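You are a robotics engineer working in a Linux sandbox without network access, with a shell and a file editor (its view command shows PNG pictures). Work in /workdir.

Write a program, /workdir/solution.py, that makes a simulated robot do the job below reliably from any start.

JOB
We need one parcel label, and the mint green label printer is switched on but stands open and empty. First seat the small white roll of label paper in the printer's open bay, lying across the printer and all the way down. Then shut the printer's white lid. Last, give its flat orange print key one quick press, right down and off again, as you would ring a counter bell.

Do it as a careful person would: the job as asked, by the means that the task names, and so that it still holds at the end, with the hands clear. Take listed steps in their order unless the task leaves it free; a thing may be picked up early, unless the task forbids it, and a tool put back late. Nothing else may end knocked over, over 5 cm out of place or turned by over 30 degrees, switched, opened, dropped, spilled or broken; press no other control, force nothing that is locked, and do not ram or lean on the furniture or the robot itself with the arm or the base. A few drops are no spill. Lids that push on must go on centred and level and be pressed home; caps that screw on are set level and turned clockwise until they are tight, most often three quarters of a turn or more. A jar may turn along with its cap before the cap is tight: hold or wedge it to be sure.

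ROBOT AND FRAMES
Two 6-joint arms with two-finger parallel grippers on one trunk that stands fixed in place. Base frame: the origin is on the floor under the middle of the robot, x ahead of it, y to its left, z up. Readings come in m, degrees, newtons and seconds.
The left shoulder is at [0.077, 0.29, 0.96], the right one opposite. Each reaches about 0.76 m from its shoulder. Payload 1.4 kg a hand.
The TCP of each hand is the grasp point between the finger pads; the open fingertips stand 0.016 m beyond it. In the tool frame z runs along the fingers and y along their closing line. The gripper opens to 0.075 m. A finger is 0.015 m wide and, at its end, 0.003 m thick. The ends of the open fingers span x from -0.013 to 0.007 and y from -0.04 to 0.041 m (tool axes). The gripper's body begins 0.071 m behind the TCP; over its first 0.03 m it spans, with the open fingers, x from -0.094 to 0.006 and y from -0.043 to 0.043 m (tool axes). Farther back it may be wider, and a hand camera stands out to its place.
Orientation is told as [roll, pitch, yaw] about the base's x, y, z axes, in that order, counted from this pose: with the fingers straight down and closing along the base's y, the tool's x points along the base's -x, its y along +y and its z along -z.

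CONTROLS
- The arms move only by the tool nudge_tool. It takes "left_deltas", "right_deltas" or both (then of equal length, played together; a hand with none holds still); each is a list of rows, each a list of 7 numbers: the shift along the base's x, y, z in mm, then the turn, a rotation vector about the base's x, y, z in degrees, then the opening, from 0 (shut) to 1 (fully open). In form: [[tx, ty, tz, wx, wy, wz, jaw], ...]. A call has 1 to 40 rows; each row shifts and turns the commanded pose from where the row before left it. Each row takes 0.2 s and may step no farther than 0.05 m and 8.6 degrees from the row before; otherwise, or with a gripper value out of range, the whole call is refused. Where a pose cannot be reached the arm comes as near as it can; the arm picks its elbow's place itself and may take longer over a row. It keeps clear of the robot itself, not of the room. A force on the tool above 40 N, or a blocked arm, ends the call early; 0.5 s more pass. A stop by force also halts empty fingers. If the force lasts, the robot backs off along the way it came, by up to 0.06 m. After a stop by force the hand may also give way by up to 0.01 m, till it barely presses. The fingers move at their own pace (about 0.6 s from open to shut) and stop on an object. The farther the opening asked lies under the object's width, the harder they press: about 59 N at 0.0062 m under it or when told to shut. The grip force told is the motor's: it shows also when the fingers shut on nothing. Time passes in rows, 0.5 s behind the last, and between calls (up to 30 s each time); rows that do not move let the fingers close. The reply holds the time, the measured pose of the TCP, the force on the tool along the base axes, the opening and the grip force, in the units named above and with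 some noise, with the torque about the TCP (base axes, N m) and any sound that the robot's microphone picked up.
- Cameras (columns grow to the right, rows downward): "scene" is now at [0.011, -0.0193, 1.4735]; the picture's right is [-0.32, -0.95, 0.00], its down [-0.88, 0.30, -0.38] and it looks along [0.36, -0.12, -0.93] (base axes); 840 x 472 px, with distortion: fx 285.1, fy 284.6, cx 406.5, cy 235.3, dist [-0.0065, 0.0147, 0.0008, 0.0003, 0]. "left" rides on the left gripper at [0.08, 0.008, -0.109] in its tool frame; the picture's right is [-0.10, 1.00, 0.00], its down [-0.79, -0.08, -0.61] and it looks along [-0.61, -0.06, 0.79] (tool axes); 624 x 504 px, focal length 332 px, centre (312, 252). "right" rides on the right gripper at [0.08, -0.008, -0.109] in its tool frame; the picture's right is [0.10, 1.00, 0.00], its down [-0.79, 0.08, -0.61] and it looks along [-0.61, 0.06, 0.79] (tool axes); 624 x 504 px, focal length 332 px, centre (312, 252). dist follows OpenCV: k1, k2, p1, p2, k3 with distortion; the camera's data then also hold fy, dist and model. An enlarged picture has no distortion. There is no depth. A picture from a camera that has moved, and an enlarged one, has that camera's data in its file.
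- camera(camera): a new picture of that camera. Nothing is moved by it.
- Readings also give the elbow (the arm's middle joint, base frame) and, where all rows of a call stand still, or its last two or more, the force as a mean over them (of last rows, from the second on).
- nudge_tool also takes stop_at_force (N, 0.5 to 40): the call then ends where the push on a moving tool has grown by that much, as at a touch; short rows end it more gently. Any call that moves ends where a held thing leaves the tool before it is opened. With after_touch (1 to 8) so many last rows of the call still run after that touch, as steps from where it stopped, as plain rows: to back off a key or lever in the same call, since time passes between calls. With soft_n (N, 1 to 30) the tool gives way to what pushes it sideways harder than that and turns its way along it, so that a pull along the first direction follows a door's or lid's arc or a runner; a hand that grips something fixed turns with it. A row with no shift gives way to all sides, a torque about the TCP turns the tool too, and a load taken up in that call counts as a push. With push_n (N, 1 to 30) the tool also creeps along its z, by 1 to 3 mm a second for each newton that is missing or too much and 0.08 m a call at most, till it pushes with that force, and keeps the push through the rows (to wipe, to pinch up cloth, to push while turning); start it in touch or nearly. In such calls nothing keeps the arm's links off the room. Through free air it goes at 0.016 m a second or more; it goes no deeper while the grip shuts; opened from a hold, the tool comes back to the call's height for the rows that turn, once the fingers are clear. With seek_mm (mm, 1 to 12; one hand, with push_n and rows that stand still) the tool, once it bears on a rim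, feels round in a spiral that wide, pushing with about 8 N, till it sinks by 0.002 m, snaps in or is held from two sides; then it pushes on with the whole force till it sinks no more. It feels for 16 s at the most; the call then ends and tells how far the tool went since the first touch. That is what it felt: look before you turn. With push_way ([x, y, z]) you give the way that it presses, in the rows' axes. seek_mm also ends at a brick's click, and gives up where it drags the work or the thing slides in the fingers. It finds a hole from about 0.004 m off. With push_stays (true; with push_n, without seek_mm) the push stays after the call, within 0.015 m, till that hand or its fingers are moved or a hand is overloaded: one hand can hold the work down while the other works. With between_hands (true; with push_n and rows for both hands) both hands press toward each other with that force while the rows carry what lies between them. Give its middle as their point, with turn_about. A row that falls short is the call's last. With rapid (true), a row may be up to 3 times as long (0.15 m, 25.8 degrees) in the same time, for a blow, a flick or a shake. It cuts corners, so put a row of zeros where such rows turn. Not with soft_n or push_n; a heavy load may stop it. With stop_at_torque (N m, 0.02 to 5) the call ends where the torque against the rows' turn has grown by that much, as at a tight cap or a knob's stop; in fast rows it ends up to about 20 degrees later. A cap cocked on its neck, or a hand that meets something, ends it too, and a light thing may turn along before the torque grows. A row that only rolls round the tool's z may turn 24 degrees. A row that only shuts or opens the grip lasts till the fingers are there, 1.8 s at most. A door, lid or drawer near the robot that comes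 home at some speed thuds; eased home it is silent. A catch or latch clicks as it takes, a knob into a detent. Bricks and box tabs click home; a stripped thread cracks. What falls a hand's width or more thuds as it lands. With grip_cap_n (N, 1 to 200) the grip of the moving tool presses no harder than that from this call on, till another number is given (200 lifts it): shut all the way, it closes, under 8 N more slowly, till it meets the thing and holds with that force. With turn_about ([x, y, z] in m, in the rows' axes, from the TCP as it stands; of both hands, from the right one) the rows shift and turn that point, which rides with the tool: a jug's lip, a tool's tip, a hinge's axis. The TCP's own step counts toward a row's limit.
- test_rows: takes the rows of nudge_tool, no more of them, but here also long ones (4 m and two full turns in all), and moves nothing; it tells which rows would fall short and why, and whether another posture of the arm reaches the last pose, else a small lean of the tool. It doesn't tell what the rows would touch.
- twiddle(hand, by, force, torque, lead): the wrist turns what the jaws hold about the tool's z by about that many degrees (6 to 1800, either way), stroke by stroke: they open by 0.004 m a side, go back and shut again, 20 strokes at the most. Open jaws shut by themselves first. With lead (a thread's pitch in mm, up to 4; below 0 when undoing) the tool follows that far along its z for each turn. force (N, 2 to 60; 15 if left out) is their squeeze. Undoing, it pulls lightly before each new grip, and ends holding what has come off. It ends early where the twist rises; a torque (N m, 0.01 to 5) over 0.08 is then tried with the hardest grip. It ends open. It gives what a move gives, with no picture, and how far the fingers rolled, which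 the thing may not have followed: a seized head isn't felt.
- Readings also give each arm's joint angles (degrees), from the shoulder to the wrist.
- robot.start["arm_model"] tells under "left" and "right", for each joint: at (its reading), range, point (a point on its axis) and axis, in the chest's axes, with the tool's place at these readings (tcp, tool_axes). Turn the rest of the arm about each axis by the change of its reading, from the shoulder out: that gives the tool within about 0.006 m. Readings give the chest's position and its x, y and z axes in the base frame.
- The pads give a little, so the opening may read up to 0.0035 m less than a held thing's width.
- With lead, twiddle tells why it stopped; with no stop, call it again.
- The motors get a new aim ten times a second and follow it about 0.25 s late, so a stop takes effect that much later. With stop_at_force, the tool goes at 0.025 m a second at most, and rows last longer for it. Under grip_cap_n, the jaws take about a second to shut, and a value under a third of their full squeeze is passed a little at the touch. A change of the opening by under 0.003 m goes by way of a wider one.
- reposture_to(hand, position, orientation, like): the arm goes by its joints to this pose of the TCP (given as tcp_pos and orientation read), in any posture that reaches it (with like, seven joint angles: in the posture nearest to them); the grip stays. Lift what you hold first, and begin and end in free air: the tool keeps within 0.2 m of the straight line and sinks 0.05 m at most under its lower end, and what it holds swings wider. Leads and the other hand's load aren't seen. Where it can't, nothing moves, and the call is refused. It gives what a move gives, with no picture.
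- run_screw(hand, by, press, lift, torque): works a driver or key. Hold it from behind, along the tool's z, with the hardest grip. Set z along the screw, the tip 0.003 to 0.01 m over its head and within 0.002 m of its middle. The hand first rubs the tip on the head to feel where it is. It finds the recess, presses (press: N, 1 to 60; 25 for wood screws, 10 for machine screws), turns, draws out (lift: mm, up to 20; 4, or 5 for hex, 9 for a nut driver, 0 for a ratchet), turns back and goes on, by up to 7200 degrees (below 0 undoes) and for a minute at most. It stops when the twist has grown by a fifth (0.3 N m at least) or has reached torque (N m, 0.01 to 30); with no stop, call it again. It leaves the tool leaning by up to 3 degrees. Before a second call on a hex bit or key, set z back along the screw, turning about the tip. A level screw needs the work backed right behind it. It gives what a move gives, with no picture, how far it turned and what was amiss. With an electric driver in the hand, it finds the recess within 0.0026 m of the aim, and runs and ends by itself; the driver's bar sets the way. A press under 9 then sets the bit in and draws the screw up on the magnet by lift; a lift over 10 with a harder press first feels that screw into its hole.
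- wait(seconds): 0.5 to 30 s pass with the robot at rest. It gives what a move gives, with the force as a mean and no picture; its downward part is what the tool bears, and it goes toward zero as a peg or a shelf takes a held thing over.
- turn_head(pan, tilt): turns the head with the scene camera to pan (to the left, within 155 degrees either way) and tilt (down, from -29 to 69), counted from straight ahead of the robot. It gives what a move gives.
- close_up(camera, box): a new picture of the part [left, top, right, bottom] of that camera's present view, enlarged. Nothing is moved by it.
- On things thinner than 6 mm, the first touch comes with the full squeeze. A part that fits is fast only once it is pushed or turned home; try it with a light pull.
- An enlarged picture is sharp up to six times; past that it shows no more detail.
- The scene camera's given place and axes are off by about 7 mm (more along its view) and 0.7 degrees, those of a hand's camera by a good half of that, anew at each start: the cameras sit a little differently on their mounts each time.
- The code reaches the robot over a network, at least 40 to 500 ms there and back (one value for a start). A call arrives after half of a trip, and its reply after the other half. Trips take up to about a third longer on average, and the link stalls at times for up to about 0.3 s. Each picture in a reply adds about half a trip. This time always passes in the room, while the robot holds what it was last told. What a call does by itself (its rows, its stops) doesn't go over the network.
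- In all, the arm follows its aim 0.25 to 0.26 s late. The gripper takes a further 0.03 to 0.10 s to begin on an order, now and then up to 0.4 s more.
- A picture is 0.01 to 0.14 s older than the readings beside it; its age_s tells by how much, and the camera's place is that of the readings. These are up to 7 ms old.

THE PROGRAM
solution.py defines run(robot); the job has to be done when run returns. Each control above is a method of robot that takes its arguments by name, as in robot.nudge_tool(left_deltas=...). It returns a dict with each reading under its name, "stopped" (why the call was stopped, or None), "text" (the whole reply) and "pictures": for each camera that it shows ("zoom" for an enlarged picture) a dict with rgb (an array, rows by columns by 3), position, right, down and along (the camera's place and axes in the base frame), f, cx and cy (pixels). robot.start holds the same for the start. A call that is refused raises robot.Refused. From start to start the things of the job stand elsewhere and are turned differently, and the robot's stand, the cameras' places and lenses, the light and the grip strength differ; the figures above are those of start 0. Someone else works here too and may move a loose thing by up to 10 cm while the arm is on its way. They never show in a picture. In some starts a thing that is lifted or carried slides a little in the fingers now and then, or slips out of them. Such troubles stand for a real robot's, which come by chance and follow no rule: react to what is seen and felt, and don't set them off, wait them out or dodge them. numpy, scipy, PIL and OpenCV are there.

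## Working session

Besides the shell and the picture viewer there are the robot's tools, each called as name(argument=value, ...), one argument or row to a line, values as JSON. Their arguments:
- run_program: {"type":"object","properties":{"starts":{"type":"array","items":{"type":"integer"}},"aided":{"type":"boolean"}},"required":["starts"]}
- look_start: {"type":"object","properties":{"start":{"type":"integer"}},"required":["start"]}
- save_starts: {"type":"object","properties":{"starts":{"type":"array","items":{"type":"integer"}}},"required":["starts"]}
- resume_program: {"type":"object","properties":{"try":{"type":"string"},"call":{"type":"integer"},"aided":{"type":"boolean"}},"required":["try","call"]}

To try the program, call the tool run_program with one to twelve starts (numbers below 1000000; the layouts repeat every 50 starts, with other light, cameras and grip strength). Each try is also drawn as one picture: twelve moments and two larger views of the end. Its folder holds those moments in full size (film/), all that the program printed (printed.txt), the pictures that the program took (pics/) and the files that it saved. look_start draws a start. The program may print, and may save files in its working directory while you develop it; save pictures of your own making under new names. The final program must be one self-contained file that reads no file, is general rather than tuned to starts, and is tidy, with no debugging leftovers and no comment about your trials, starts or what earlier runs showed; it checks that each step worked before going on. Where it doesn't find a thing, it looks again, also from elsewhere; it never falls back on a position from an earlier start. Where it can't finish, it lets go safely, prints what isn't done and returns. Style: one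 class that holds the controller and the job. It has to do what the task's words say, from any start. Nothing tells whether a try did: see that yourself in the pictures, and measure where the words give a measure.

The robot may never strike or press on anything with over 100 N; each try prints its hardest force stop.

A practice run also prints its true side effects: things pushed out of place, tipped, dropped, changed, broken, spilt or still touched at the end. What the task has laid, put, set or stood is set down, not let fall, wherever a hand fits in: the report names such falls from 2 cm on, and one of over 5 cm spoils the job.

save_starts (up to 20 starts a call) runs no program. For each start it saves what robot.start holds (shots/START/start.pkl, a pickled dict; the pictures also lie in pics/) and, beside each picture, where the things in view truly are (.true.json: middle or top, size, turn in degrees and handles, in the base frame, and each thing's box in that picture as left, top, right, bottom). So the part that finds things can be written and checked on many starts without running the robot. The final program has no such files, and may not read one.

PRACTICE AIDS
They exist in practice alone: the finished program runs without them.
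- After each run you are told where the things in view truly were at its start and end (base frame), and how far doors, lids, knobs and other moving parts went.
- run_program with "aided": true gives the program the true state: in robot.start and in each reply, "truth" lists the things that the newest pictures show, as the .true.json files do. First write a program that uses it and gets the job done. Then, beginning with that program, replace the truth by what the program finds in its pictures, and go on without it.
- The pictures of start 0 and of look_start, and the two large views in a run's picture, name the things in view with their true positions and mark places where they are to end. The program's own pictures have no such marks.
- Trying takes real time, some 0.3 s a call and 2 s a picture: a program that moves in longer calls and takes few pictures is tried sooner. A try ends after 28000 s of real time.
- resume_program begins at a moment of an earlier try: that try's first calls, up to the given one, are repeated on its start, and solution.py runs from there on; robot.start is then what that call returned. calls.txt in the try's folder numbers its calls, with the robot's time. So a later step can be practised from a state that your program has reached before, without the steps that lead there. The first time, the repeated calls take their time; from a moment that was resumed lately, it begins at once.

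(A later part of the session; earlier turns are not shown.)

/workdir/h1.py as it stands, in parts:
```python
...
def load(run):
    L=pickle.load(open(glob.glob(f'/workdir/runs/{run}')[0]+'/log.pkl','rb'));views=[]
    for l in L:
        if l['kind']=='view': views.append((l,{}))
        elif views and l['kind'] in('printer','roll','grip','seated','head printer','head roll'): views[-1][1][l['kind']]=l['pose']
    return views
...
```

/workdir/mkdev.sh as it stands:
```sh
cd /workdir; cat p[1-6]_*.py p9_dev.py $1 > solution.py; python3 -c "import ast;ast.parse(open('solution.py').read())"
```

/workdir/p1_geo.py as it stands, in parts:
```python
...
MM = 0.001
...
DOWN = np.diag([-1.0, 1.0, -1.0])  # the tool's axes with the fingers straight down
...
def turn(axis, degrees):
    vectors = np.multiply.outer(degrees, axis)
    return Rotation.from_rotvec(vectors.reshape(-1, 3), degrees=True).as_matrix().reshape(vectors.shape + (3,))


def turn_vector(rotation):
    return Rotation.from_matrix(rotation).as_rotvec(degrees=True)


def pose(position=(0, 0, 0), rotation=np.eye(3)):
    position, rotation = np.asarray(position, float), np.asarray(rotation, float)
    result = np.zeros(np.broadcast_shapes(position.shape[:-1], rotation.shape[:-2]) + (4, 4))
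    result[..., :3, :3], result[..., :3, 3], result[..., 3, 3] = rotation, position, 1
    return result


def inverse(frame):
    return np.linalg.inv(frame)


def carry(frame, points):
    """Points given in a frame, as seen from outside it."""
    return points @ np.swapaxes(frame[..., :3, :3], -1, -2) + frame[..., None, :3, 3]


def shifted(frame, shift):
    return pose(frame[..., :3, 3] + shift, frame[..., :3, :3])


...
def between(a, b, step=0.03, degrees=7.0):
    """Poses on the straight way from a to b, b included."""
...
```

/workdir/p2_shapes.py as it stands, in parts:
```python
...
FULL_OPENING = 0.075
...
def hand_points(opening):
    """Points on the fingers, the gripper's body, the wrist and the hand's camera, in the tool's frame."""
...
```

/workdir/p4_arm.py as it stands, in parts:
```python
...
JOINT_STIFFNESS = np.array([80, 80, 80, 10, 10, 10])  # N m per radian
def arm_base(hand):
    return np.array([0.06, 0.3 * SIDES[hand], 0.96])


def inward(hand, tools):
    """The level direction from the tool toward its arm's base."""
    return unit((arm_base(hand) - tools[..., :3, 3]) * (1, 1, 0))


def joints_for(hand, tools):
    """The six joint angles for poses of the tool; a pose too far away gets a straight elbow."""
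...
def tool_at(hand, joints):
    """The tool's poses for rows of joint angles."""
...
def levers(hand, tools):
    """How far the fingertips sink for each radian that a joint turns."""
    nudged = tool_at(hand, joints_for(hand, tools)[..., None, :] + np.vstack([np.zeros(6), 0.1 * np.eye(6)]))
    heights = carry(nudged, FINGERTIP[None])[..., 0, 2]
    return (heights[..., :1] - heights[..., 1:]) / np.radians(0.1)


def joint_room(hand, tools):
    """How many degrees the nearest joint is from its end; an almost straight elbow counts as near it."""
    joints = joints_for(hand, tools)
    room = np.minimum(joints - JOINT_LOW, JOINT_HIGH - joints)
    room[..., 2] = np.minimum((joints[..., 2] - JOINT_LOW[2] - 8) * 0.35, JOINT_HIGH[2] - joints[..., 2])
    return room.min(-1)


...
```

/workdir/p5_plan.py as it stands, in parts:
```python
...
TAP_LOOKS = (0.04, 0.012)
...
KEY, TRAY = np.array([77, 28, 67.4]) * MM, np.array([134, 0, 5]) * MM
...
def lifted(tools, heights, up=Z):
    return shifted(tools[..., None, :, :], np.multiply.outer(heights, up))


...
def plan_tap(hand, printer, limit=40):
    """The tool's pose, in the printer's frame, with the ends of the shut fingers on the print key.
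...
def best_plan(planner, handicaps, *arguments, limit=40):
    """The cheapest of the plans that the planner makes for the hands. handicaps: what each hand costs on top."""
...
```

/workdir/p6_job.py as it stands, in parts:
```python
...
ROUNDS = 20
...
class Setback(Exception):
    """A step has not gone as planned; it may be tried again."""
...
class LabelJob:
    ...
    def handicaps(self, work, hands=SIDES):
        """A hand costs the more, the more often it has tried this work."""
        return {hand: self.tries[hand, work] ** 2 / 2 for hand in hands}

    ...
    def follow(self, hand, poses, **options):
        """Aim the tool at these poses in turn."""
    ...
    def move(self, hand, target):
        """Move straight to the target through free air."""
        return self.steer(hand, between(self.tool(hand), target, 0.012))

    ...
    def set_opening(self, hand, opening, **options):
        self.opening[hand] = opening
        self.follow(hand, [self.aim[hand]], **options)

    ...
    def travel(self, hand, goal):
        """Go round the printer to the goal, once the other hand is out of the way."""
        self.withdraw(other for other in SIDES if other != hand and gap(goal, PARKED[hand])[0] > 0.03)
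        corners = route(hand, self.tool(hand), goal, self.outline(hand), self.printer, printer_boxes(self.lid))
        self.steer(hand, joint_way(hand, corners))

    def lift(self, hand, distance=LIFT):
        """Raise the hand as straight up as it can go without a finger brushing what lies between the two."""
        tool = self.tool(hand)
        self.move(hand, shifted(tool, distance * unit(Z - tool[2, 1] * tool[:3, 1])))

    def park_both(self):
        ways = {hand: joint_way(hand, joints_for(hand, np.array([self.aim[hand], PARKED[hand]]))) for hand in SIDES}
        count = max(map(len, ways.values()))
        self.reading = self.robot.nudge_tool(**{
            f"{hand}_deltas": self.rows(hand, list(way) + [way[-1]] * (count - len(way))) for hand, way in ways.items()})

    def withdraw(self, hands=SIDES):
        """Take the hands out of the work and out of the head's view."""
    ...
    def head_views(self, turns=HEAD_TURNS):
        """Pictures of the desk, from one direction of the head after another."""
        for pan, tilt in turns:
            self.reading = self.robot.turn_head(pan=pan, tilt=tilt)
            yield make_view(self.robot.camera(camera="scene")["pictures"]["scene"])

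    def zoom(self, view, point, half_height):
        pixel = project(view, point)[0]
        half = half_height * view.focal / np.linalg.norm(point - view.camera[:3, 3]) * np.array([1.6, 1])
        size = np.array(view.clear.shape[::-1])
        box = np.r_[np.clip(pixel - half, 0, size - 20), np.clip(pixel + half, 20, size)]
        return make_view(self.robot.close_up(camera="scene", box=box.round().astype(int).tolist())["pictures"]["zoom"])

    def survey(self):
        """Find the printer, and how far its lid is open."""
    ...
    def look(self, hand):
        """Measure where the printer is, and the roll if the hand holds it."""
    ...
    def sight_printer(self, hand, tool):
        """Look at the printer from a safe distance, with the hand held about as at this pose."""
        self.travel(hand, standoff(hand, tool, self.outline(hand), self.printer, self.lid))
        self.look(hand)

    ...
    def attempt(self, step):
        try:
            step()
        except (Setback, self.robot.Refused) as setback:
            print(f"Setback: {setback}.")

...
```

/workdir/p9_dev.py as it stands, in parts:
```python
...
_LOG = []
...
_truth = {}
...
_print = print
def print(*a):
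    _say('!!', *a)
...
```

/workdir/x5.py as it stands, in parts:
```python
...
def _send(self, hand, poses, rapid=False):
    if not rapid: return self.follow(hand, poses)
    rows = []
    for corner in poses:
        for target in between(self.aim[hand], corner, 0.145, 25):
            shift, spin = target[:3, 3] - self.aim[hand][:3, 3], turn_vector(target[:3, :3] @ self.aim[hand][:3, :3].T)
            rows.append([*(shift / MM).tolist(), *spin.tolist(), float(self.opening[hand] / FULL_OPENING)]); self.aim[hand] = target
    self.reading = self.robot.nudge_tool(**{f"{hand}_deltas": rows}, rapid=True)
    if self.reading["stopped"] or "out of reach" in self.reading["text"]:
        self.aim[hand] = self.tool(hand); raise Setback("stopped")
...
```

```bash
cd /workdir; for r in runs/0[0-4]*; do if grep -q "lean\|tap\|V0\|V1" $r/printed.txt 2>/dev/null; then echo "## $r"; cut -c1-220 $r/printed.txt | head -12; fi; done | head -230
```

```text
## runs/035_start54
left lean 26 mm/N 5.5 V0 111111 V1 111111 V2 112111 V3 121122 V4 111111 V5 111111
## runs/035_start55
right lean 31 mm/N 8.8 V0 111111 V1 2S1111 V2 212S11 V3 121211 V4 112112 V5 212121
## runs/035_start59
right lean 27 mm/N 7.3 V0 111111 V1 212111 V2 221111 V3 1S1211 V4 212111 V5 121211
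## runs/035_start60
right lean 29 mm/N 5.8 V0 111111 V1 111111 V2 121111 V3 111211 V4 111112 V5 111111
## runs/035_start66
right lean 27 mm/N 5.9 V0 111111 V1 111111 V2 111112 V3 111121 V4 111121 V5 111112
## runs/035_start70
right lean 27 mm/N 6.3 V0 111111 V1 111111 V2 121121 V3 112112 V4 211111 V5 111111
## runs/035_start77
left lean 27 mm/N 3.6 V0 111111 V1 111111 V2 111111 V3 111111 V4 111111 V5 111111
## runs/035_start83
right lean 31 mm/N 8.6 V0 111111 V1 11S111 V2 1111SS V3 113111 V4 SSS+11S V5 221322
## runs/041_start102
l lean 26 xz 0.34 yz 0.27 e 60 mm/N 6.8 V0 ............... vert 33SS44433S2324S weak ............... open ....2..........
r lean 38 xz 0.21 yz -0.57 e 72 mm/N 10.1 V0 2....2......... vert S444S4SSS4SSSS4 weak ..........22... open ...............
## runs/041_start105
l lean 49 xz 0.22 yz 0.72 e 57 mm/N 11.5 V0 ........2.22.2. vert 44444S444444444 weak 22322222.2..... open ...3.2...2.....
r lean 31 xz 0.15 yz 0.49 e 81 mm/N 8.2 V0 ..........0SSSS vert 3S4..S4420SSSSS weak ...2..2..0SSSSS open ....2.....SSSSS
## runs/041_start111
l lean 35 xz 0.16 yz 0.55 e 69 mm/N 8.5 V0 2.........2.... vert 44322SSSS4SSSSS weak ....2.......... open ...............
r lean 33 xz 0.13 yz -0.52 e 78 mm/N 7.3 V0 .....0......... vert 434004440044444 weak ..2.0....0..... open ....0..........
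## runs/041_start116
l lean 31 xz 0.35 yz 0.38 e 96 mm/N 5.5 V0 ............... vert SSSSS4S4S4S4SSS weak ............... open ...............
r lean 27 xz 0.37 yz -0.27 e 86 mm/N 5.8 V0 ........2...... vert 4443SS4S44S44S4 weak ............... open ...............
## runs/042_start102
l lean 26 xz 0.34 yz 0.27 e 61 mm/N 6.7 V0 ........2...... along .22............ drag ............... push ..2.....2......
r lean 37 xz 0.22 yz -0.57 e 55 mm/N 10.3 V0 .2.......S..... along 2..2.....2222.. drag 32..2.22..22... push ...3..2S2......
## runs/042_start105
l lean 49 xz 0.22 yz 0.72 e 50 mm/N 12.1 V0 .....2.2.222.2. along .....22...2..2. drag .22.....S22..2. push 2.2.2......2...
r lean 30 xz 0.15 yz 0.48 e 53 mm/N 8.8 V0 ..........2.... along 2..2........222 drag 2S.2....2...2.. push ..2............
## runs/042_start111
l lean 35 xz 0.15 yz 0.55 e 55 mm/N 9.1 V0 ............... along .......22...... drag ......2.2...... push ........2...2..
r lean 31 xz 0.15 yz -0.5 e 48 mm/N 8.9 V0 2.............. along ..2.........2.. drag .4....S..3..... push ......2...22..2
## runs/043_start102
r lean 37 xz 0.22 yz -0.57 e 55 mm/N 10.5 slow .........22............. deep0 ...2.....2..2....22..... cut2 ...0.2.0....0...0....+.2. cut3 ......+.........+.......2. cut4 ...................2.... V0 ...................2.
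## runs/043_start105
l lean 48 xz 0.22 yz 0.72 e 50 mm/N 12.1 slow ................2....2.. deep0 ...........2......2...22 cut2 .........00.0....0.22000 cut3 .+....+.+....+.....+...+.+..+...+ cut4 ...........2..+....2...+.. V0 ........2.2...
## runs/044_start108
(-12, 0, 0) no
(0, 0, 0) no
(10, 0, 0) no
(20, 0, 0) no
(32, 0, 0) r lean 34 xz -0.55 yz 0.03 e 45 mm/N 6.6 cut4 .....2...2.. V0 .........2..
(20, 0, 85) r lean 21 xz -0.06 yz -0.36 e 31 mm/N 6.3 cut4 .....22..... V0 ......2.....
(8, 0, 85) no
## runs/044_start116
(-12, 0, 0) no
(0, 0, 0) no
(10, 0, 0) no
(20, 0, 0) r lean 18 xz -0.3 yz -0.04 e 55 mm/N 4.5 cut4 ............ V0 ............
(32, 0, 0) r lean 29 xz -0.49 yz -0.05 e 80 mm/N 5.5 cut4 ............ V0 ............
(20, 0, 85) r lean 18 xz 0.02 yz -0.3 e 77 mm/N 5.2 cut4 ............ V0 ............
(8, 0, 85) r lean 6 xz 0.03 yz -0.1 e 51 mm/N 4.3 cut4 ............ V0 ............
## runs/045_start102
r lean 37 xz 0.22 yz -0.57 e 55 mm/N 10.4 F1 0000..00.0..0........0.. F2 ..2..2........S..S.2...2 F3 ..2.22.22.22...224.S.2.2 F4 ...S2.........2...S....2 G1 22.......2...2.2........ G2 .......2...2......2....2
## runs/045_start105
l lean 49 xz 0.22 yz 0.72 e 49 mm/N 12.2 F1 00002.0..000000......... F2 ...0......0............. F3 2.2...2.......32....2..2 F4 S..222.22.2...2......... G1 ....................2... G2 ...................2....
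## runs/046_start102
r lean 37 xz 0.22 yz -0.57 e 54 mm/N 10.5
L0 40:2S22 L1 40:22S2222222222 L2 40:232222222S222 L3 40:2222 R0 38: R1 40: R2 40:111111 R3r 39:
## runs/046_start105
l lean 48 xz 0.22 yz 0.72 e 50 mm/N 12.1
L0 40:2 L1 40:222 L2 40:222222 L3 40:22222 R0 40:111 R1 40: R2 40:112 R3r 40:1
## runs/046_start111
r lean 31 xz 0.15 yz -0.5 e 49 mm/N 8.9
L0 40:22222222 L1 40:22222S2 L2 40:2S22322SS L3 40:222322 R0 39: R1 39: R2 39: R3r 39:
## runs/047_start105
(40, 0, 0) r lean 39 xz -0.63 yz 0.02 e 41 lev [618 384 132   0   0] V1 30:2222222222
(50, 0, 0) r lean 48 xz -0.75 yz 0.03 e 68 lev [615 411 167  -1   0] V1 30:22222222
(62, 0, 0) r lean 60 xz -0.87 yz 0.04 e 85 lev [618 430 205   3   0] V1 30:000000000000000000000000000000
(30, 13, 90) r lean 30 xz -0.21 yz -0.46 e 42 lev [615 382 130  -3  23] V1 30:222
(30, -13, 90) no
(44, 13, 90) r lean 43 xz -0.17 yz -0.66 e 76 lev [613 417 181  -4  31] V1 30:2
(44, -13, 90) r lean 43 xz 0.16 yz -0.67 e 65 lev [604 388 146 -77  30] V1 30:
(40, -9, 45) r lean 40 xz -0.37 yz -0.52 e 41 lev [615 380 128 -55  25] V1 30:2S22
(40, 9, 45) r lean 39 xz -0.54 yz -0.32 e 48 lev [617 390 138  -4  16] V1 30:2222
## runs/047_start111
(40, 0, 0) l lean 42 xz -0.66 yz -0.07 e 32 lev [618 373 121  17  -4] V1 30:S22
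(50, 0, 0) l lean 52 xz -0.79 yz -0.0 e 67 lev [622 411 168  -1   0] V1 30:222222222222222222222
(62, 0, 0) l lean 64 xz -0.9 yz -0.01 e 86 lev [620 425 206  -1   0] V1 30:000000000000000000000000000000
(30, 13, 90) l lean 35 xz -0.19 yz -0.55 e 40 lev [618 382 130   4 -23] V1 30:3222
(30, -13, 90) no
(44, 13, 90) l lean 48 xz -0.15 yz -0.73 e 74 lev [620 415 180   4 -31] V1 30:
(44, -13, 90) l lean 48 xz 0.15 yz -0.73 e 65 lev [611 388 149  77 -31] V1 30:222
(40, -9, 45) l lean 43 xz -0.4 yz -0.55 e 42 lev [617 379 127  53 -24] V1 30:2222
(40, 9, 45) l lean 43 xz -0.56 yz -0.4 e 52 lev [617 393 142   2 -17] V1 30:2
## runs/048_start102
l lean 31 xz -0.08 yz 0.51 e 82 lev [557 384 145   3  25] V1 24:22
## runs/048_start105
r lean 40 xz -0.03 yz 0.64 e 72 lev [610 410 169  -8 -30] V1 24:22
## runs/048_start111
r lean 42 xz -0.02 yz 0.67 e 69 lev [624 417 175  -5 -30] V1 24:22222
## runs/048_start14
r lean 29 xz -0.08 yz -0.47 e 80 lev [530 356 115   5  20] V1 24:22
## runs/048_start26
l lean 39 xz -0.04 yz -0.63 e 77 lev [597 408 170  -5 -30] V1 24:22
## runs/048_start27
l lean 24 xz -0.09 yz -0.39 e 126 lev [365 334 113  -5 -20] V1 24:22
## runs/048_start28
r lean 44 xz -0.01 yz -0.69 e 72 lev [617 410 173   6  30] V1 24:2
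## runs/048_start3
l lean 37 xz -0.03 yz 0.6 e 78 lev [573 384 146   4  26] V1 24:2
## runs/048_start31
r lean 39 xz -0.01 yz -0.64 e 72 lev [615 416 175   6  30] V1 24:22
## runs/048_start33
r lean 41 xz -0.01 yz -0.65 e 79 lev [600 410 175   4  30] V1 24:222222222222
## runs/048_start8
l lean 31 xz -0.1 yz -0.51 e 137 lev [336 329 121  -6 -21] V1 24:22
## runs/048_start9
r lean 37 xz -0.05 yz -0.59 e 69 lev [589 387 144   2  25] V1 24:2
```

View /workdir/runs/048_start33/film.png

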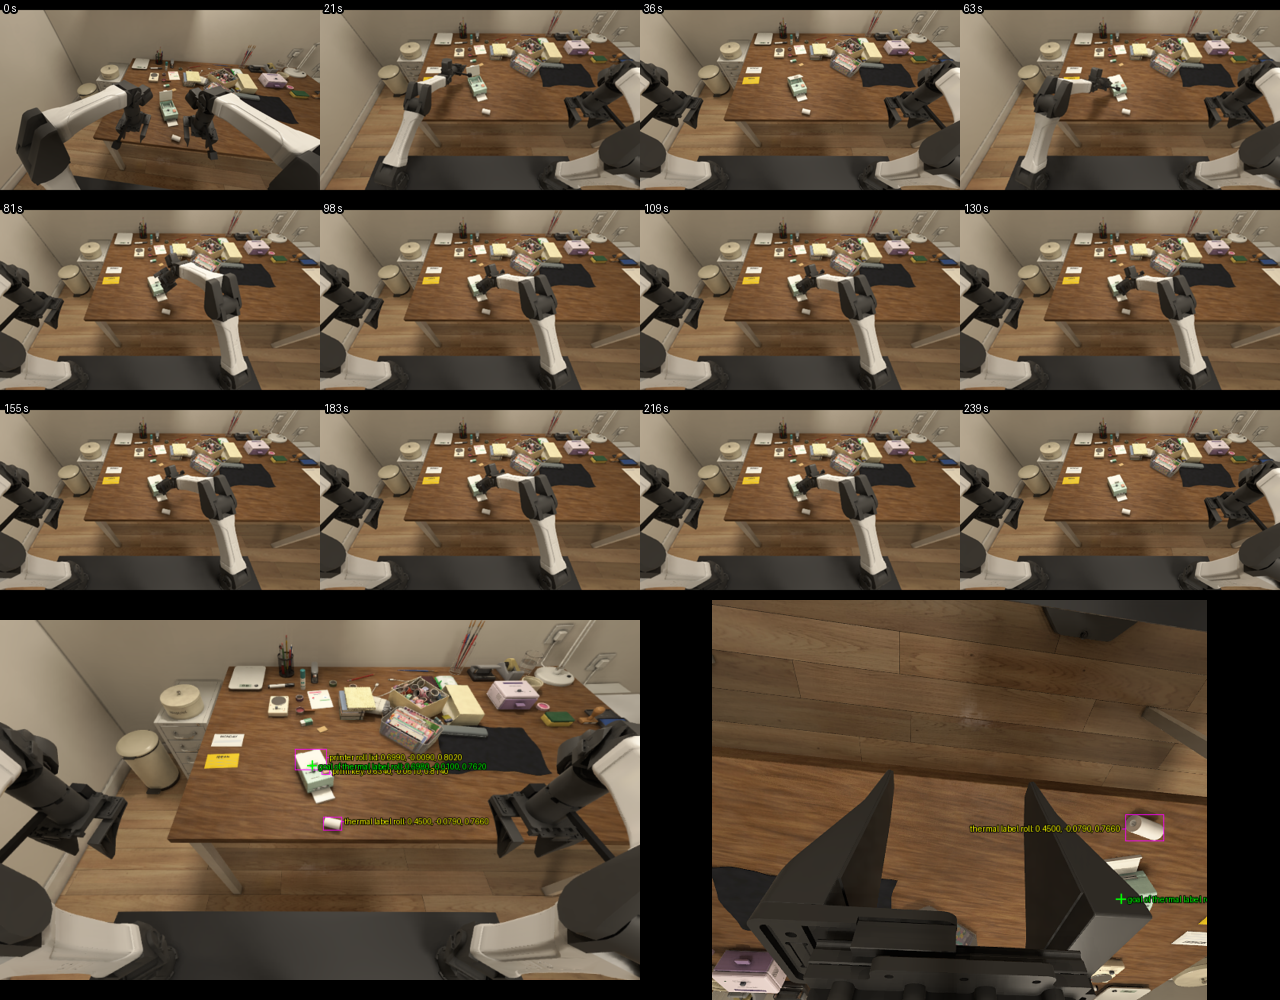

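```bash
cd /workdir; python3 - <<'EOF'
import pickle
L=pickle.load(open('runs/048_start33/log.pkl','rb'))
n=0
for l in L:
    if l['kind']=='move' and l['reading']['text'].count('click')==2:
        print(l['reading']['text']); print(l['reading'].keys()); n+=1
        if n>0: break
EOF
grep -h "stopped in\|force on" runs/04[1-7]*/dev.txt | cut -c1-200 | sed 's/.*stopped/stopped/' | sort | uniq -c | sort -rn | head -30
```

```text
time_s: 97.0
left_tcp_pos: [0.2509, 0.4412, 0.9975]
left_orientation: [-0.1, -0.1, 0.2]
left_ft_force: [1.3, 1.1, -0.1]
left_torque: [0.0, -0.01, 0.01]
left_opening: 0.0744
left_finger_force: 0.0
left_joint angles: [-31.1, 0.4, 0.0, 100.2, 79.4, 89.9, -30.9]
left_elbow: [0.0802, 0.3128, 1.2225]
right_tcp_pos: [0.6233, -0.0619, 0.8435]
right_orientation: [-41.8, -1.6, 134.5]
right_ft_force: [-0.2, -0.5, -3.9]
right_torque: [-0.01, -0.08, 0.04]
right_opening: 0.0001
right_finger_force: 38.6
right_joint angles: [22.6, 48.8, 0.0, 80.3, 11.6, 74.5, -105.7]
right_elbow: [0.2641, -0.2173, 1.1325]
right joints allow a turn about the tool's z of: [230.0, -10.0]
chest position: [-0.0, -0.0, 0.96]
chest axes: [[1.0, 0.0, 0.0], [0.0, 1.0, 0.0], [0.0, 0.0, 1.0]]
head pan, tilt: [0.0, 54.9]
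heard: click, click
dict_keys(['stopped', 'text', 'time_s', 'left_tcp_pos', 'left_orientation', 'left_ft_force', 'left_torque', 'left_opening', 'left_finger_force', 'left_joint angles', 'left_elbow', 'right_tcp_pos', 'right_orientation', 'right_ft_force', 'right_torque', 'right_opening', 'right_finger_force', 'right_joint angles', 'right_elbow', "right joints allow a turn about the tool's z of", 'chest position', 'chest axes', 'head pan, tilt', 'heard', 'truth'])
     14 stopped in row 6 (left hand): the force on the tool passed its limit at 40 N (the readings ['heard: click, click, click, click']
     11 stopped in row 6 (right hand): the force on the tool passed its limit at 40 N (the reading ['heard: click, click, click, click']
      6 stopped in row 7 (left hand): the force on the tool passed its limit at 40 N (the readings ['heard: click, click, click, click']
      4 stopped in row 7 (right hand): the force on the tool passed its limit at 40 N (the reading ['heard: click, click']
      3 stopped in row 5 (right hand): the force on the tool passed its limit at 40 N (the reading ['heard: click, click']
      2 stopped in row 7 (right hand): the force on the tool passed its limit at 40 N (the reading ['heard: click, click, click, click']
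      2 stopped in row 6 (right hand): the force on the tool passed its limit at 40 N (the reading ['heard: click']
      2 stopped in row 6 (left hand): the force on the tool passed its limit at 40 N (the readings ['heard: click, click, click']
      2 stopped in row 5 (right hand): the force on the tool passed its limit at 40 N (the reading ['heard: click, click, click, click']
      2 stopped in row 5 (left hand): the force on the tool passed its limit at 40 N (the readings ['heard: click, click, click, click']
      2 stopped in row 4 (left hand): the force on the tool passed its limit at 40 N (the readings ['heard: click']
      2 stopped in row 2 (right hand): the force on the tool passed its limit at 40 N (the reading ['heard: click, click']
      1 stopped in row 8 (right hand): the force on the tool passed its limit at 40 N (the reading ['heard: click, click']
      1 stopped in row 8 (left hand): the force on the tool passed its limit at 40 N (the readings ['heard: click, click, click, click']
      1 stopped in row 6 (right hand): the force on the tool passed its limit at 40 N (the reading ['heard: click, click, click']
      1 stopped in row 6 (right hand): the force on the tool passed its limit at 40 N (the reading ['heard: click, click']
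      1 stopped in row 6 (left hand): the force on the tool passed its limit at 40 N (the readings ['heard: click, click']
      1 stopped in row 5 (right hand): the force on the tool passed its limit at 40 N (the reading ['heard: click']
      1 stopped in row 4 (right hand): the force on the tool passed its limit at 40 N (the reading ['heard: click, click']
      1 stopped in row 4 (right hand): the force on the tool passed its limit at 40 N (the reading ['heard: click']
      1 stopped in row 2 (right hand): the force on the tool passed its limit at 40 N (the reading ['heard: click']
```

```bash
cd /workdir; cat > x6.py <<'EOF'

def _run(self):
    self.park_both()
    for _ in range(ROUNDS):
        if self.seated and self.lid < 4: break
        self.attempt(self.next_step)
    for k in range(4):
        n = len(_LOG)
        self.tapped = False; self.tries.clear(); self.attempt(self.tap_key)
        _print(k, [l['reading'].get('heard') for l in _LOG[n:] if l['kind'] == 'move' and l['reading'].get('heard')], self.reading.get('heard'))
        self.reading = self.robot.wait(seconds=4); _print(self.reading.get('heard'))
        self.withdraw(); self.survey()
        v = self.zoom(self.overview, carry(self.printer, TRAY[None])[0], 0.06)
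        cv2.imwrite(f'tray{k}.png', v.rgb[..., ::-1])
        _print([ (k, v.get('centre')) for k, v in _truth.items()])
LabelJob.run = _run
EOF
sh mkdev.sh x6.py
```

```text
(no output)
```

run_program(
  starts=[33,8],
  aided=true,
)

```text
start 33: the program ran to its end; ended at 288 s after 138 calls; force stops 0; side effects: none; picture: runs/049_start33/film.png
truly, at the start (base frame, m): thermal label roll middle [0.45, -0.079, 0.766], turned 74.0 degrees; printer roll bay top [0.697, -0.01, 0.762], turned -71.0 degrees; printer roll lid middle [0.747, 0.008, 0.846], turned to 105.0 degrees (shut 0.0, open 105.0); print key middle [0.634, -0.061, 0.813], slid to -0.0 (shut 0.0, open 0.002); printer power switch middle [0.635, -0.019, 0.813], slid to 0.012 (shut 0.0, open 0.012); label printer middle [0.642, -0.029, 0.779], turned -71.0 degrees
truly, at the end (base frame, m): thermal label roll middle [0.696, -0.012, 0.778], turned 109.0 degrees; printer roll bay top [0.697, -0.01, 0.762], turned -71.0 degrees; printer roll lid middle [0.699, -0.009, 0.802], turned to -0.0 degrees (shut 0.0, open 105.0); print key middle [0.634, -0.061, 0.814], slid to -0.0 (shut 0.0, open 0.002)
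truly, parts that move: printer roll lid turns from 0 (shut) to 105 (open) degrees: 105 at the start, -0 to 105 on the way, -0 at the end; print key slides from 0 (shut) to 2 (open) mm: -0 at the start, -0 to -0 on the way, -0 at the end; printer power switch slides from 0 (shut) to 12 (open) mm: 12 at the start, 12 to 12 on the way, 12 at the end; wax warmer switch slides from 0 (shut) to 12 (open) mm: 0 at the start, 0 to 0 on the way, 0 at the end
0 ['click'] None
None
[ WARN:0@265.783] global loadsave.cpp:1063 imwrite_ Unsupported depth image for selected encoder is fallbacked to CV_8U.
[('thermal label roll', [0.696, -0.012, 0.778]), ('printer roll bay', None), ('printer roll lid', [0.699, -0.009, 0.802]), ('print key', [0.634, -0.061, 0.814])]
1 ['click, click'] None
None
[('thermal label roll', [0.696, -0.012, 0.778]), ('printer roll bay', None), ('printer roll lid', [0.699, -0.009, 0.802]), ('print key', [0.634, -0.061, 0.814])]
2 ['click'] None
None
[('thermal label roll', [0.696, -0.012, 0.778]), ('printer roll bay', None), ('printer roll lid', [0.699, -0.009, 0.802]), ('print key', [0.634, -0.061, 0.814])]
3 ['click'] None
None
[('thermal label roll', [0.696, -0.012, 0.778]), ('printer roll bay', None), ('printer roll lid', [0.699, -0.009, 0.802]), ('print key', [0.634, -0.061, 0.814])]

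start 8: the program ran to its end; ended at 238 s after 118 calls; force stops 0; side effects: none; picture: runs/049_start8/film.png
truly, at the start (base frame, m): thermal label roll middle [0.358, -0.039, 0.766], turned -33.0 degrees; printer roll bay top [0.459, 0.142, 0.762], turned -141.0 degrees; printer roll lid middle [0.492, 0.101, 0.846], turned to 105.0 degrees (shut 0.0, open 105.0); print key middle [0.389, 0.185, 0.813], slid to -0.0 (shut 0.0, open 0.002); printer power switch middle [0.43, 0.198, 0.813], slid to 0.012 (shut 0.0, open 0.012); label printer middle [0.422, 0.188, 0.779], turned -141.0 degrees; index card middle [0.64, 0.39, 0.751], turned -87.0 degrees
truly, at the end (base frame, m): printer roll bay top [0.459, 0.142, 0.762], turned -141.0 degrees; printer roll lid middle [0.46, 0.141, 0.802], turned to -0.0 degrees (shut 0.0, open 105.0); print key middle [0.389, 0.184, 0.814], slid to -0.0 (shut 0.0, open 0.002); printer power switch middle [0.43, 0.198, 0.813], slid to 0.012 (shut 0.0, open 0.012); label printer middle [0.423, 0.188, 0.779], turned -141.0 degrees
truly, parts that move: printer roll lid turns from 0 (shut) to 105 (open) degrees: 105 at the start, -0 to 105 on the way, -0 at the end; print key slides from 0 (shut) to 2 (open) mm: -0 at the start, -0 to -0 on the way, -0 at the end; printer power switch slides from 0 (shut) to 12 (open) mm: 12 at the start, 12 to 12 on the way, 12 at the end
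0 ['click'] None
None
[ WARN:0@183.907] global loadsave.cpp:1063 imwrite_ Unsupported depth image for selected encoder is fallbacked to CV_8U.
[('thermal label roll', [0.459, 0.142, 0.778]), ('printer roll bay', None), ('printer roll lid', [0.46, 0.141, 0.802]), ('print key', [0.389, 0.184, 0.814]), ('printer power switch', [0.43, 0.198, 0.813]), ('label printer', [0.423, 0.188, 0.779])]
1 ['click'] None
None
[('thermal label roll', [0.459, 0.142, 0.778]), ('printer roll bay', None), ('printer roll lid', [0.46, 0.141, 0.802]), ('print key', [0.389, 0.184, 0.814]), ('printer power switch', [0.43, 0.198, 0.813]), ('label printer', [0.423, 0.188, 0.779])]
2 ['click'] None
None
[('thermal label roll', [0.459, 0.142, 0.778]), ('printer roll bay', None), ('printer roll lid', [0.46, 0.141, 0.802]), ('print key', [0.389, 0.184, 0.814]), ('printer power switch', [0.43, 0.198, 0.813]), ('label printer', [0.423, 0.188, 0.779])]
3 ['click'] None
None
[('thermal label roll', [0.459, 0.142, 0.778]), ('printer roll bay', None), ('printer roll lid', [0.46, 0.141, 0.802]), ('print key', [0.389, 0.184, 0.814]), ('printer power switch', [0.43, 0.198, 0.813]), ('label printer', [0.423, 0.188, 0.779])]
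```

```bash
cd /workdir; python3 - <<'EOF'
import cv2,numpy as np
rows=[np.hstack([cv2.resize(cv2.imread(f'runs/049_start{s}/tray{k}.png'),(400,250)) for k in range(4)]) for s in (33,8)]
cv2.imwrite('v/trays.png',np.vstack(rows))
EOF
```

```text
(no output)
```

View /workdir/v/trays.png

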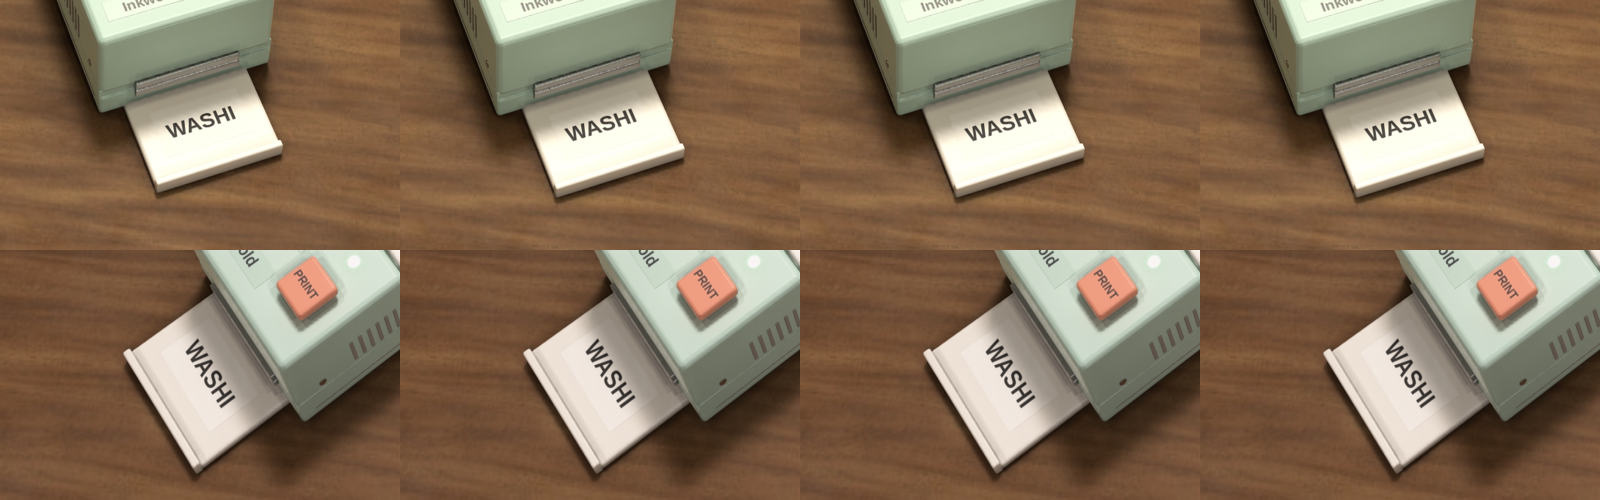

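```bash
cd /workdir; cat > xg.py <<'EOF'

V1 = [(-.5,0),(-2,1),(-2.5,3),(-2.5,5.5),(8,-3),(25,-1)]
def _place(hand, printer, rot, opening=0.0):
    points = hand_points(opening); ends = carry(pose(rotation=rot), points[points[:, 2] > 0.012])
    w = np.exp((ends[:, 2:].min() - ends[:, 2:]) / 0.001)
    return pose(KEY - (w * ends).sum(0) / w.sum(), rot)
def _rot(hand, printer, pitch, sideways, roll):
    out = carry(printer, KEY[None])[0] - arm_base(hand)
    return printer[:3, :3].T @ turn(Z, np.degrees(np.arctan2(out[1], out[0]))) @ turn(Y, -pitch) @ turn(X, sideways) @ turn(Z, roll) @ DOWN
def _send(self, hand, poses, **o):
    rows = []; k = 2.9 if o.get('rapid') else 1
    for corner in poses:
        for target in between(self.aim[hand], corner, 0.049 * k, 8.4 * k):
            shift, spin = target[:3, 3] - self.aim[hand][:3, 3], turn_vector(target[:3, :3] @ self.aim[hand][:3, :3].T)
            rows.append([*(shift / MM).tolist(), *spin.tolist(), float(self.opening[hand] / FULL_OPENING)]); self.aim[hand] = target
    t = self.reading['time_s']
    self.reading = self.robot.nudge_tool(**{f"{hand}_deltas": rows}, **o)
    _LOG.append(dict(kind='tap', hand=hand, rows=rows, reading={k: v for k, v in self.reading.items() if k not in ('pictures', 'truth')}))
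    if self.reading["stopped"] or "out of reach" in self.reading["text"]:
        self.aim[hand] = self.tool(hand)
        if 'after_touch' not in o: raise Setback("stopped")
def _taps(self, hand, rot, variants, reps):
    def height(): return carry(inverse(self.printer) @ self.tool(hand), hand_points(self.opening[hand]))[:, 2].min() - KEY[2]
    def rows(stroke, drop, v={}):
        T = np.transpose(stroke); heights, forces = T[:2]; tool = self.tool(hand); lv = levers(hand, tool)
        leads = np.outer(forces, np.degrees(lv / JOINT_STIFFNESS) * np.where(np.arange(6) > 2, v.get('wl', 1), v.get('al', 1)))
        aims = lifted(self.aim[hand], heights * MM - drop)
        if len(T) > 2: aims = shifted(aims, np.outer(T[2] * MM, -inward(hand, tool)))
        return tool_at(hand, joints_for(hand, aims) + leads)
    res = {k: '' for k in variants}
    self.set_opening(hand, 0); self.travel(hand, self.printer @ shifted(_place(hand, self.printer, rot), 0.04 * Z)); self.look(hand)
    for rep in range(reps):
        for i, (name, v) in enumerate(variants.items()):
            off = (v['off'] if 'off' in v else (-1.5, 0, 1.5)[rep % 3]) * MM
            self.opening[hand] = v.get('open', 0) * MM
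            out = -inward(hand, self.tool(hand)); a, b = v.get('at', (0, 0))
            base = _place(hand, self.printer, rot, self.opening[hand])
            def above(h): return shifted(self.printer @ shifted(base, h * Z), (a * out + b * np.cross(Z, out)) * MM)
            try:
                self.move(hand, above(0.024))
                if i == 0 and rep % 5 == 0: self.move(hand, above(0.012)); self.look(hand); self.move(hand, above(0.024))
                self.move(hand, above(0.012))
                start = v.get('start', 6.5) * MM
                for _ in range(4):
                    if height() + off > start + 0.002: self.follow(hand, rows([(max(start - height() - off, -0.004) / MM, 0)], 0))
                h = height() + off
                if 'fn' in v: n = v['fn'](self, hand, h, rows, v)
                else:
                    R = v.get('rows', V1); pre = [(h / 2 / MM, 0, 0)[:len(R[0])]] * v.get('pre', 1)
                    _send(self, hand, rows(pre + R, h, v), **v.get('o', {})); n = self.reading['text'].count('click')
                res[name] += str(n).replace('1', '.')
            except Setback:
                res[name] += 'S'; self.lift(hand)
    self.move(hand, shifted(self.tool(hand), 0.02 * Z))
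    lv = levers(hand, self.tool(hand))
    _print(hand[0], 'lean', round(np.degrees(np.arccos(-rot[2, 2]))), 'xz', round(rot[2, 0], 2), 'yz', round(rot[2, 1], 2), 'e', round(joints_for(hand, self.tool(hand))[2]), 'lev', np.round(lv[1:] * 1e3).astype(int), f'n{reps}', *[f'{k}:{v.replace(".", "")}' for k, v in res.items()])
def _run(self):
    self.park_both(); self.survey(); self.seated = True
    for _ in range(3):
        if self.lid > 4: self.attempt(self.shut_lid); self.withdraw(); self.survey()
    _experiment(self)
LabelJob.run = _run
def _go(self, variants, reps, posture=None, hand=None):
    hand = hand or best_plan(plan_tap, self.handicaps('key'), self.printer).hand
    get = lambda: plan_tap(hand, self.printer).pose[:3, :3] if posture is None else _rot(hand, self.printer, *posture)
    tool = _place(hand, self.printer, get())
    if joint_room(hand, self.printer @ lifted(tool, np.r_[-0.01, TAP_LOOKS])).min() < 2: return _print(posture, 'no')
    self.sight_printer(hand, self.printer @ shifted(tool, TAP_LOOKS[0] * Z))
    if posture: _print(posture, end=' ')
    _taps(self, hand, get(), variants, reps)
EOF
cat xg.py - > x5.py <<'EOF'
def _experiment(self):
    _go(self, {'base': {}, 'out': dict(at=(4,0)), 'in': dict(at=(-4,0)), 'lft': dict(at=(0,4)), 'rgt': dict(at=(0,-4)),
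      'hi': dict(off=-4), 'lo': dict(off=4), 'w.6': dict(wl=0.6), 'w1.4': dict(wl=1.4), 'open': dict(open=8)}, 14)
EOF
sh mkdev.sh x5.py
```

```text
(no output)
```

run_program(
  starts=[33,111],
  aided=true,
)

```text
start 33: the program ran to its end; ended at 920 s after 647 calls; force stops 0; side effects: none; picture: runs/050_start33/film.png
truly, at the start (base frame, m): thermal label roll middle [0.45, -0.079, 0.766], turned 74.0 degrees; printer roll bay top [0.697, -0.01, 0.762], turned -71.0 degrees; printer roll lid middle [0.747, 0.008, 0.846], turned to 105.0 degrees (shut 0.0, open 105.0); print key middle [0.634, -0.061, 0.813], slid to -0.0 (shut 0.0, open 0.002); printer power switch middle [0.635, -0.019, 0.813], slid to 0.012 (shut 0.0, open 0.012); label printer middle [0.642, -0.029, 0.779], turned -71.0 degrees
truly, at the end (base frame, m): thermal label roll middle [0.45, -0.079, 0.766], turned 74.0 degrees; printer roll bay top [0.698, -0.009, 0.762], turned -71.0 degrees; printer roll lid middle [0.7, -0.008, 0.802], turned to -0.0 degrees (shut 0.0, open 105.0); print key middle [0.635, -0.061, 0.814], slid to -0.0 (shut 0.0, open 0.002); printer power switch middle [0.636, -0.018, 0.813], slid to 0.012 (shut 0.0, open 0.012); label printer middle [0.643, -0.028, 0.779], turned -71.0 degrees; cardboard offcut middle [0.93, -0.06, 0.752], turned -60.0 degrees; block eraser middle [0.97, 0.01, 0.759], turned -70.0 degrees; night sticker pack middle [0.863, -0.385, 0.771], turned -135.0 degrees; moon sticker pack middle [0.888, -0.373, 0.775], turned -135.0 degrees; tulip sticker pack middle [0.866, -0.392, 0.776], turned -135.0 degrees; rosebud sticker pack middle [0.865, -0.397, 0.777], turned -135.0 degrees; checked sticker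 pack middle [0.856, -0.41, 0.777], turned -135.0 degrees; posy sticker pack middle [0.868, -0.404, 0.778], turned -135.0 degrees; index card middle [0.74, 0.34, 0.751], turned -87.0 degrees; mint-edged sticker pack middle [0.886, -0.402, 0.778], turned -135.0 degrees
truly, parts that move: printer roll lid turns from 0 (shut) to 105 (open) degrees: 105 at the start, -0 to 105 on the way, -0 at the end; print key slides from 0 (shut) to 2 (open) mm: -0 at the start, -0 to -0 on the way, -0 at the end; printer power switch slides from 0 (shut) to 12 (open) mm: 12 at the start, 12 to 12 on the way, 12 at the end; wax warmer switch slides from 0 (shut) to 12 (open) mm: 0 at the start, 0 to 0 on the way, 0 at the end
r lean 40 xz -0.0 yz -0.65 e 74 lev [610 411 173   5  30] n14 base:22 out:222 in:232 lft:222 rgt:222322 hi:22 lo: w.6:22222 w1.4:222 open:222222

start 111: the program ran to its end; ended at 851 s after 659 calls; force stops 0; side effects: none; picture: runs/050_start111/film.png
truly, at the start (base frame, m): thermal label roll middle [0.577, -0.201, 0.766], turned -107.0 degrees; printer roll bay top [0.582, 0.078, 0.762], turned 9.0 degrees; printer roll lid middle [0.574, 0.131, 0.846], turned to 105.0 degrees (shut 0.0, open 105.0); print key middle [0.622, 0.007, 0.813], slid to -0.0 (shut 0.0, open 0.002); printer power switch middle [0.58, 0.015, 0.813], slid to 0.012 (shut 0.0, open 0.012); label printer middle [0.591, 0.021, 0.779], turned 9.0 degrees
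truly, at the end (base frame, m): thermal label roll middle [0.577, -0.201, 0.766], turned -107.0 degrees; printer roll bay top [0.582, 0.08, 0.762], turned 9.0 degrees; printer roll lid middle [0.581, 0.081, 0.802], turned to -0.0 degrees (shut 0.0, open 105.0); print key middle [0.622, 0.008, 0.814], slid to -0.0 (shut 0.0, open 0.002); printer power switch middle [0.58, 0.017, 0.813], slid to 0.012 (shut 0.0, open 0.012); label printer middle [0.591, 0.022, 0.779], turned 9.0 degrees; cardboard offcut middle [0.88, -0.11, 0.752], turned -60.0 degrees; index card middle [0.69, 0.29, 0.751], turned -87.0 degrees; block eraser middle [0.92, -0.04, 0.759], turned -70.0 degrees; index card middle [0.81, 0.29, 0.751], turned -90.0 degrees; wax warmer switch middle [0.99, 0.096, 0.783], slid to 0.0 (shut 0.0, open 0.012); sealing wax cup middle [1.0, -0.034, 0.759], turned -90.0 degrees; wax warmer middle [1.03, 0.09, 0.765], turned -90.0 degrees
truly, parts that move: printer roll lid turns from 0 (shut) to 105 (open) degrees: 105 at the start, -0 to 105 on the way, -0 at the end; print key slides from 0 (shut) to 2 (open) mm: -0 at the start, -0 to -0 on the way, -0 at the end; printer power switch slides from 0 (shut) to 12 (open) mm: 12 at the start, 12 to 12 on the way, 12 at the end; wax warmer switch slides from 0 (shut) to 12 (open) mm: 0 at the start, 0 to 0 on the way, 0 at the end
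r lean 42 xz -0.02 yz 0.67 e 69 lev [625 412 173  -4 -30] n14 base:2 out:22 in:2 lft: rgt: hi:2222 lo:2 w.6:233 w1.4:22222 open:22
```

```bash
cd /workdir; python3 - <<'EOF'
import json
for t in json.load(open('shots/8/pics/000_scene.true.json'))['things']:
    if 'key' in t['name'] or 'lid' in t['name']: print(t)
EOF
python3 -c "import mujoco" ; python3 -c "import numba"; which gcc g++ cc clang
```

```text
{'name': 'printer roll lid', 'centre': [0.492, 0.101, 0.846], 'handles': [[0.505, 0.084, 0.874]], 'moves': 'turns', 'axis': [0.78, 0.63, 0.0], 'pivot': [0.487, 0.108, 0.804], 'now': 105.0, 'shut_open': [0.0, 105.0], 'box': [381, 208, 413, 264]}
{'name': 'print key', 'centre': [0.389, 0.185, 0.813], 'moves': 'slides', 'axis': [0.0, 0.0, -1.0], 'now': -0.0, 'shut_open': [0.0, 0.002], 'box': [342, 275, 356, 287]}Traceback (most recent call last):
  File "<string>", line 1, in <module>
    import numba
ModuleNotFoundError: No module named 'numba'
which: no gcc in (/usr/local/sbin:/usr/local/bin:/usr/sbin:/usr/bin:/sbin:/bin)
which: no g++ in (/usr/local/sbin:/usr/local/bin:/usr/sbin:/usr/bin:/sbin:/bin)
which: no cc in (/usr/local/sbin:/usr/local/bin:/usr/sbin:/usr/bin:/sbin:/bin)
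which: no clang in (/usr/local/sbin:/usr/local/bin:/usr/sbin:/usr/bin:/sbin:/bin)
```

```bash
cd /workdir; python3 -c "import mujoco; print('version', mujoco.__version__)"
```

```text
version 3.10.0
```

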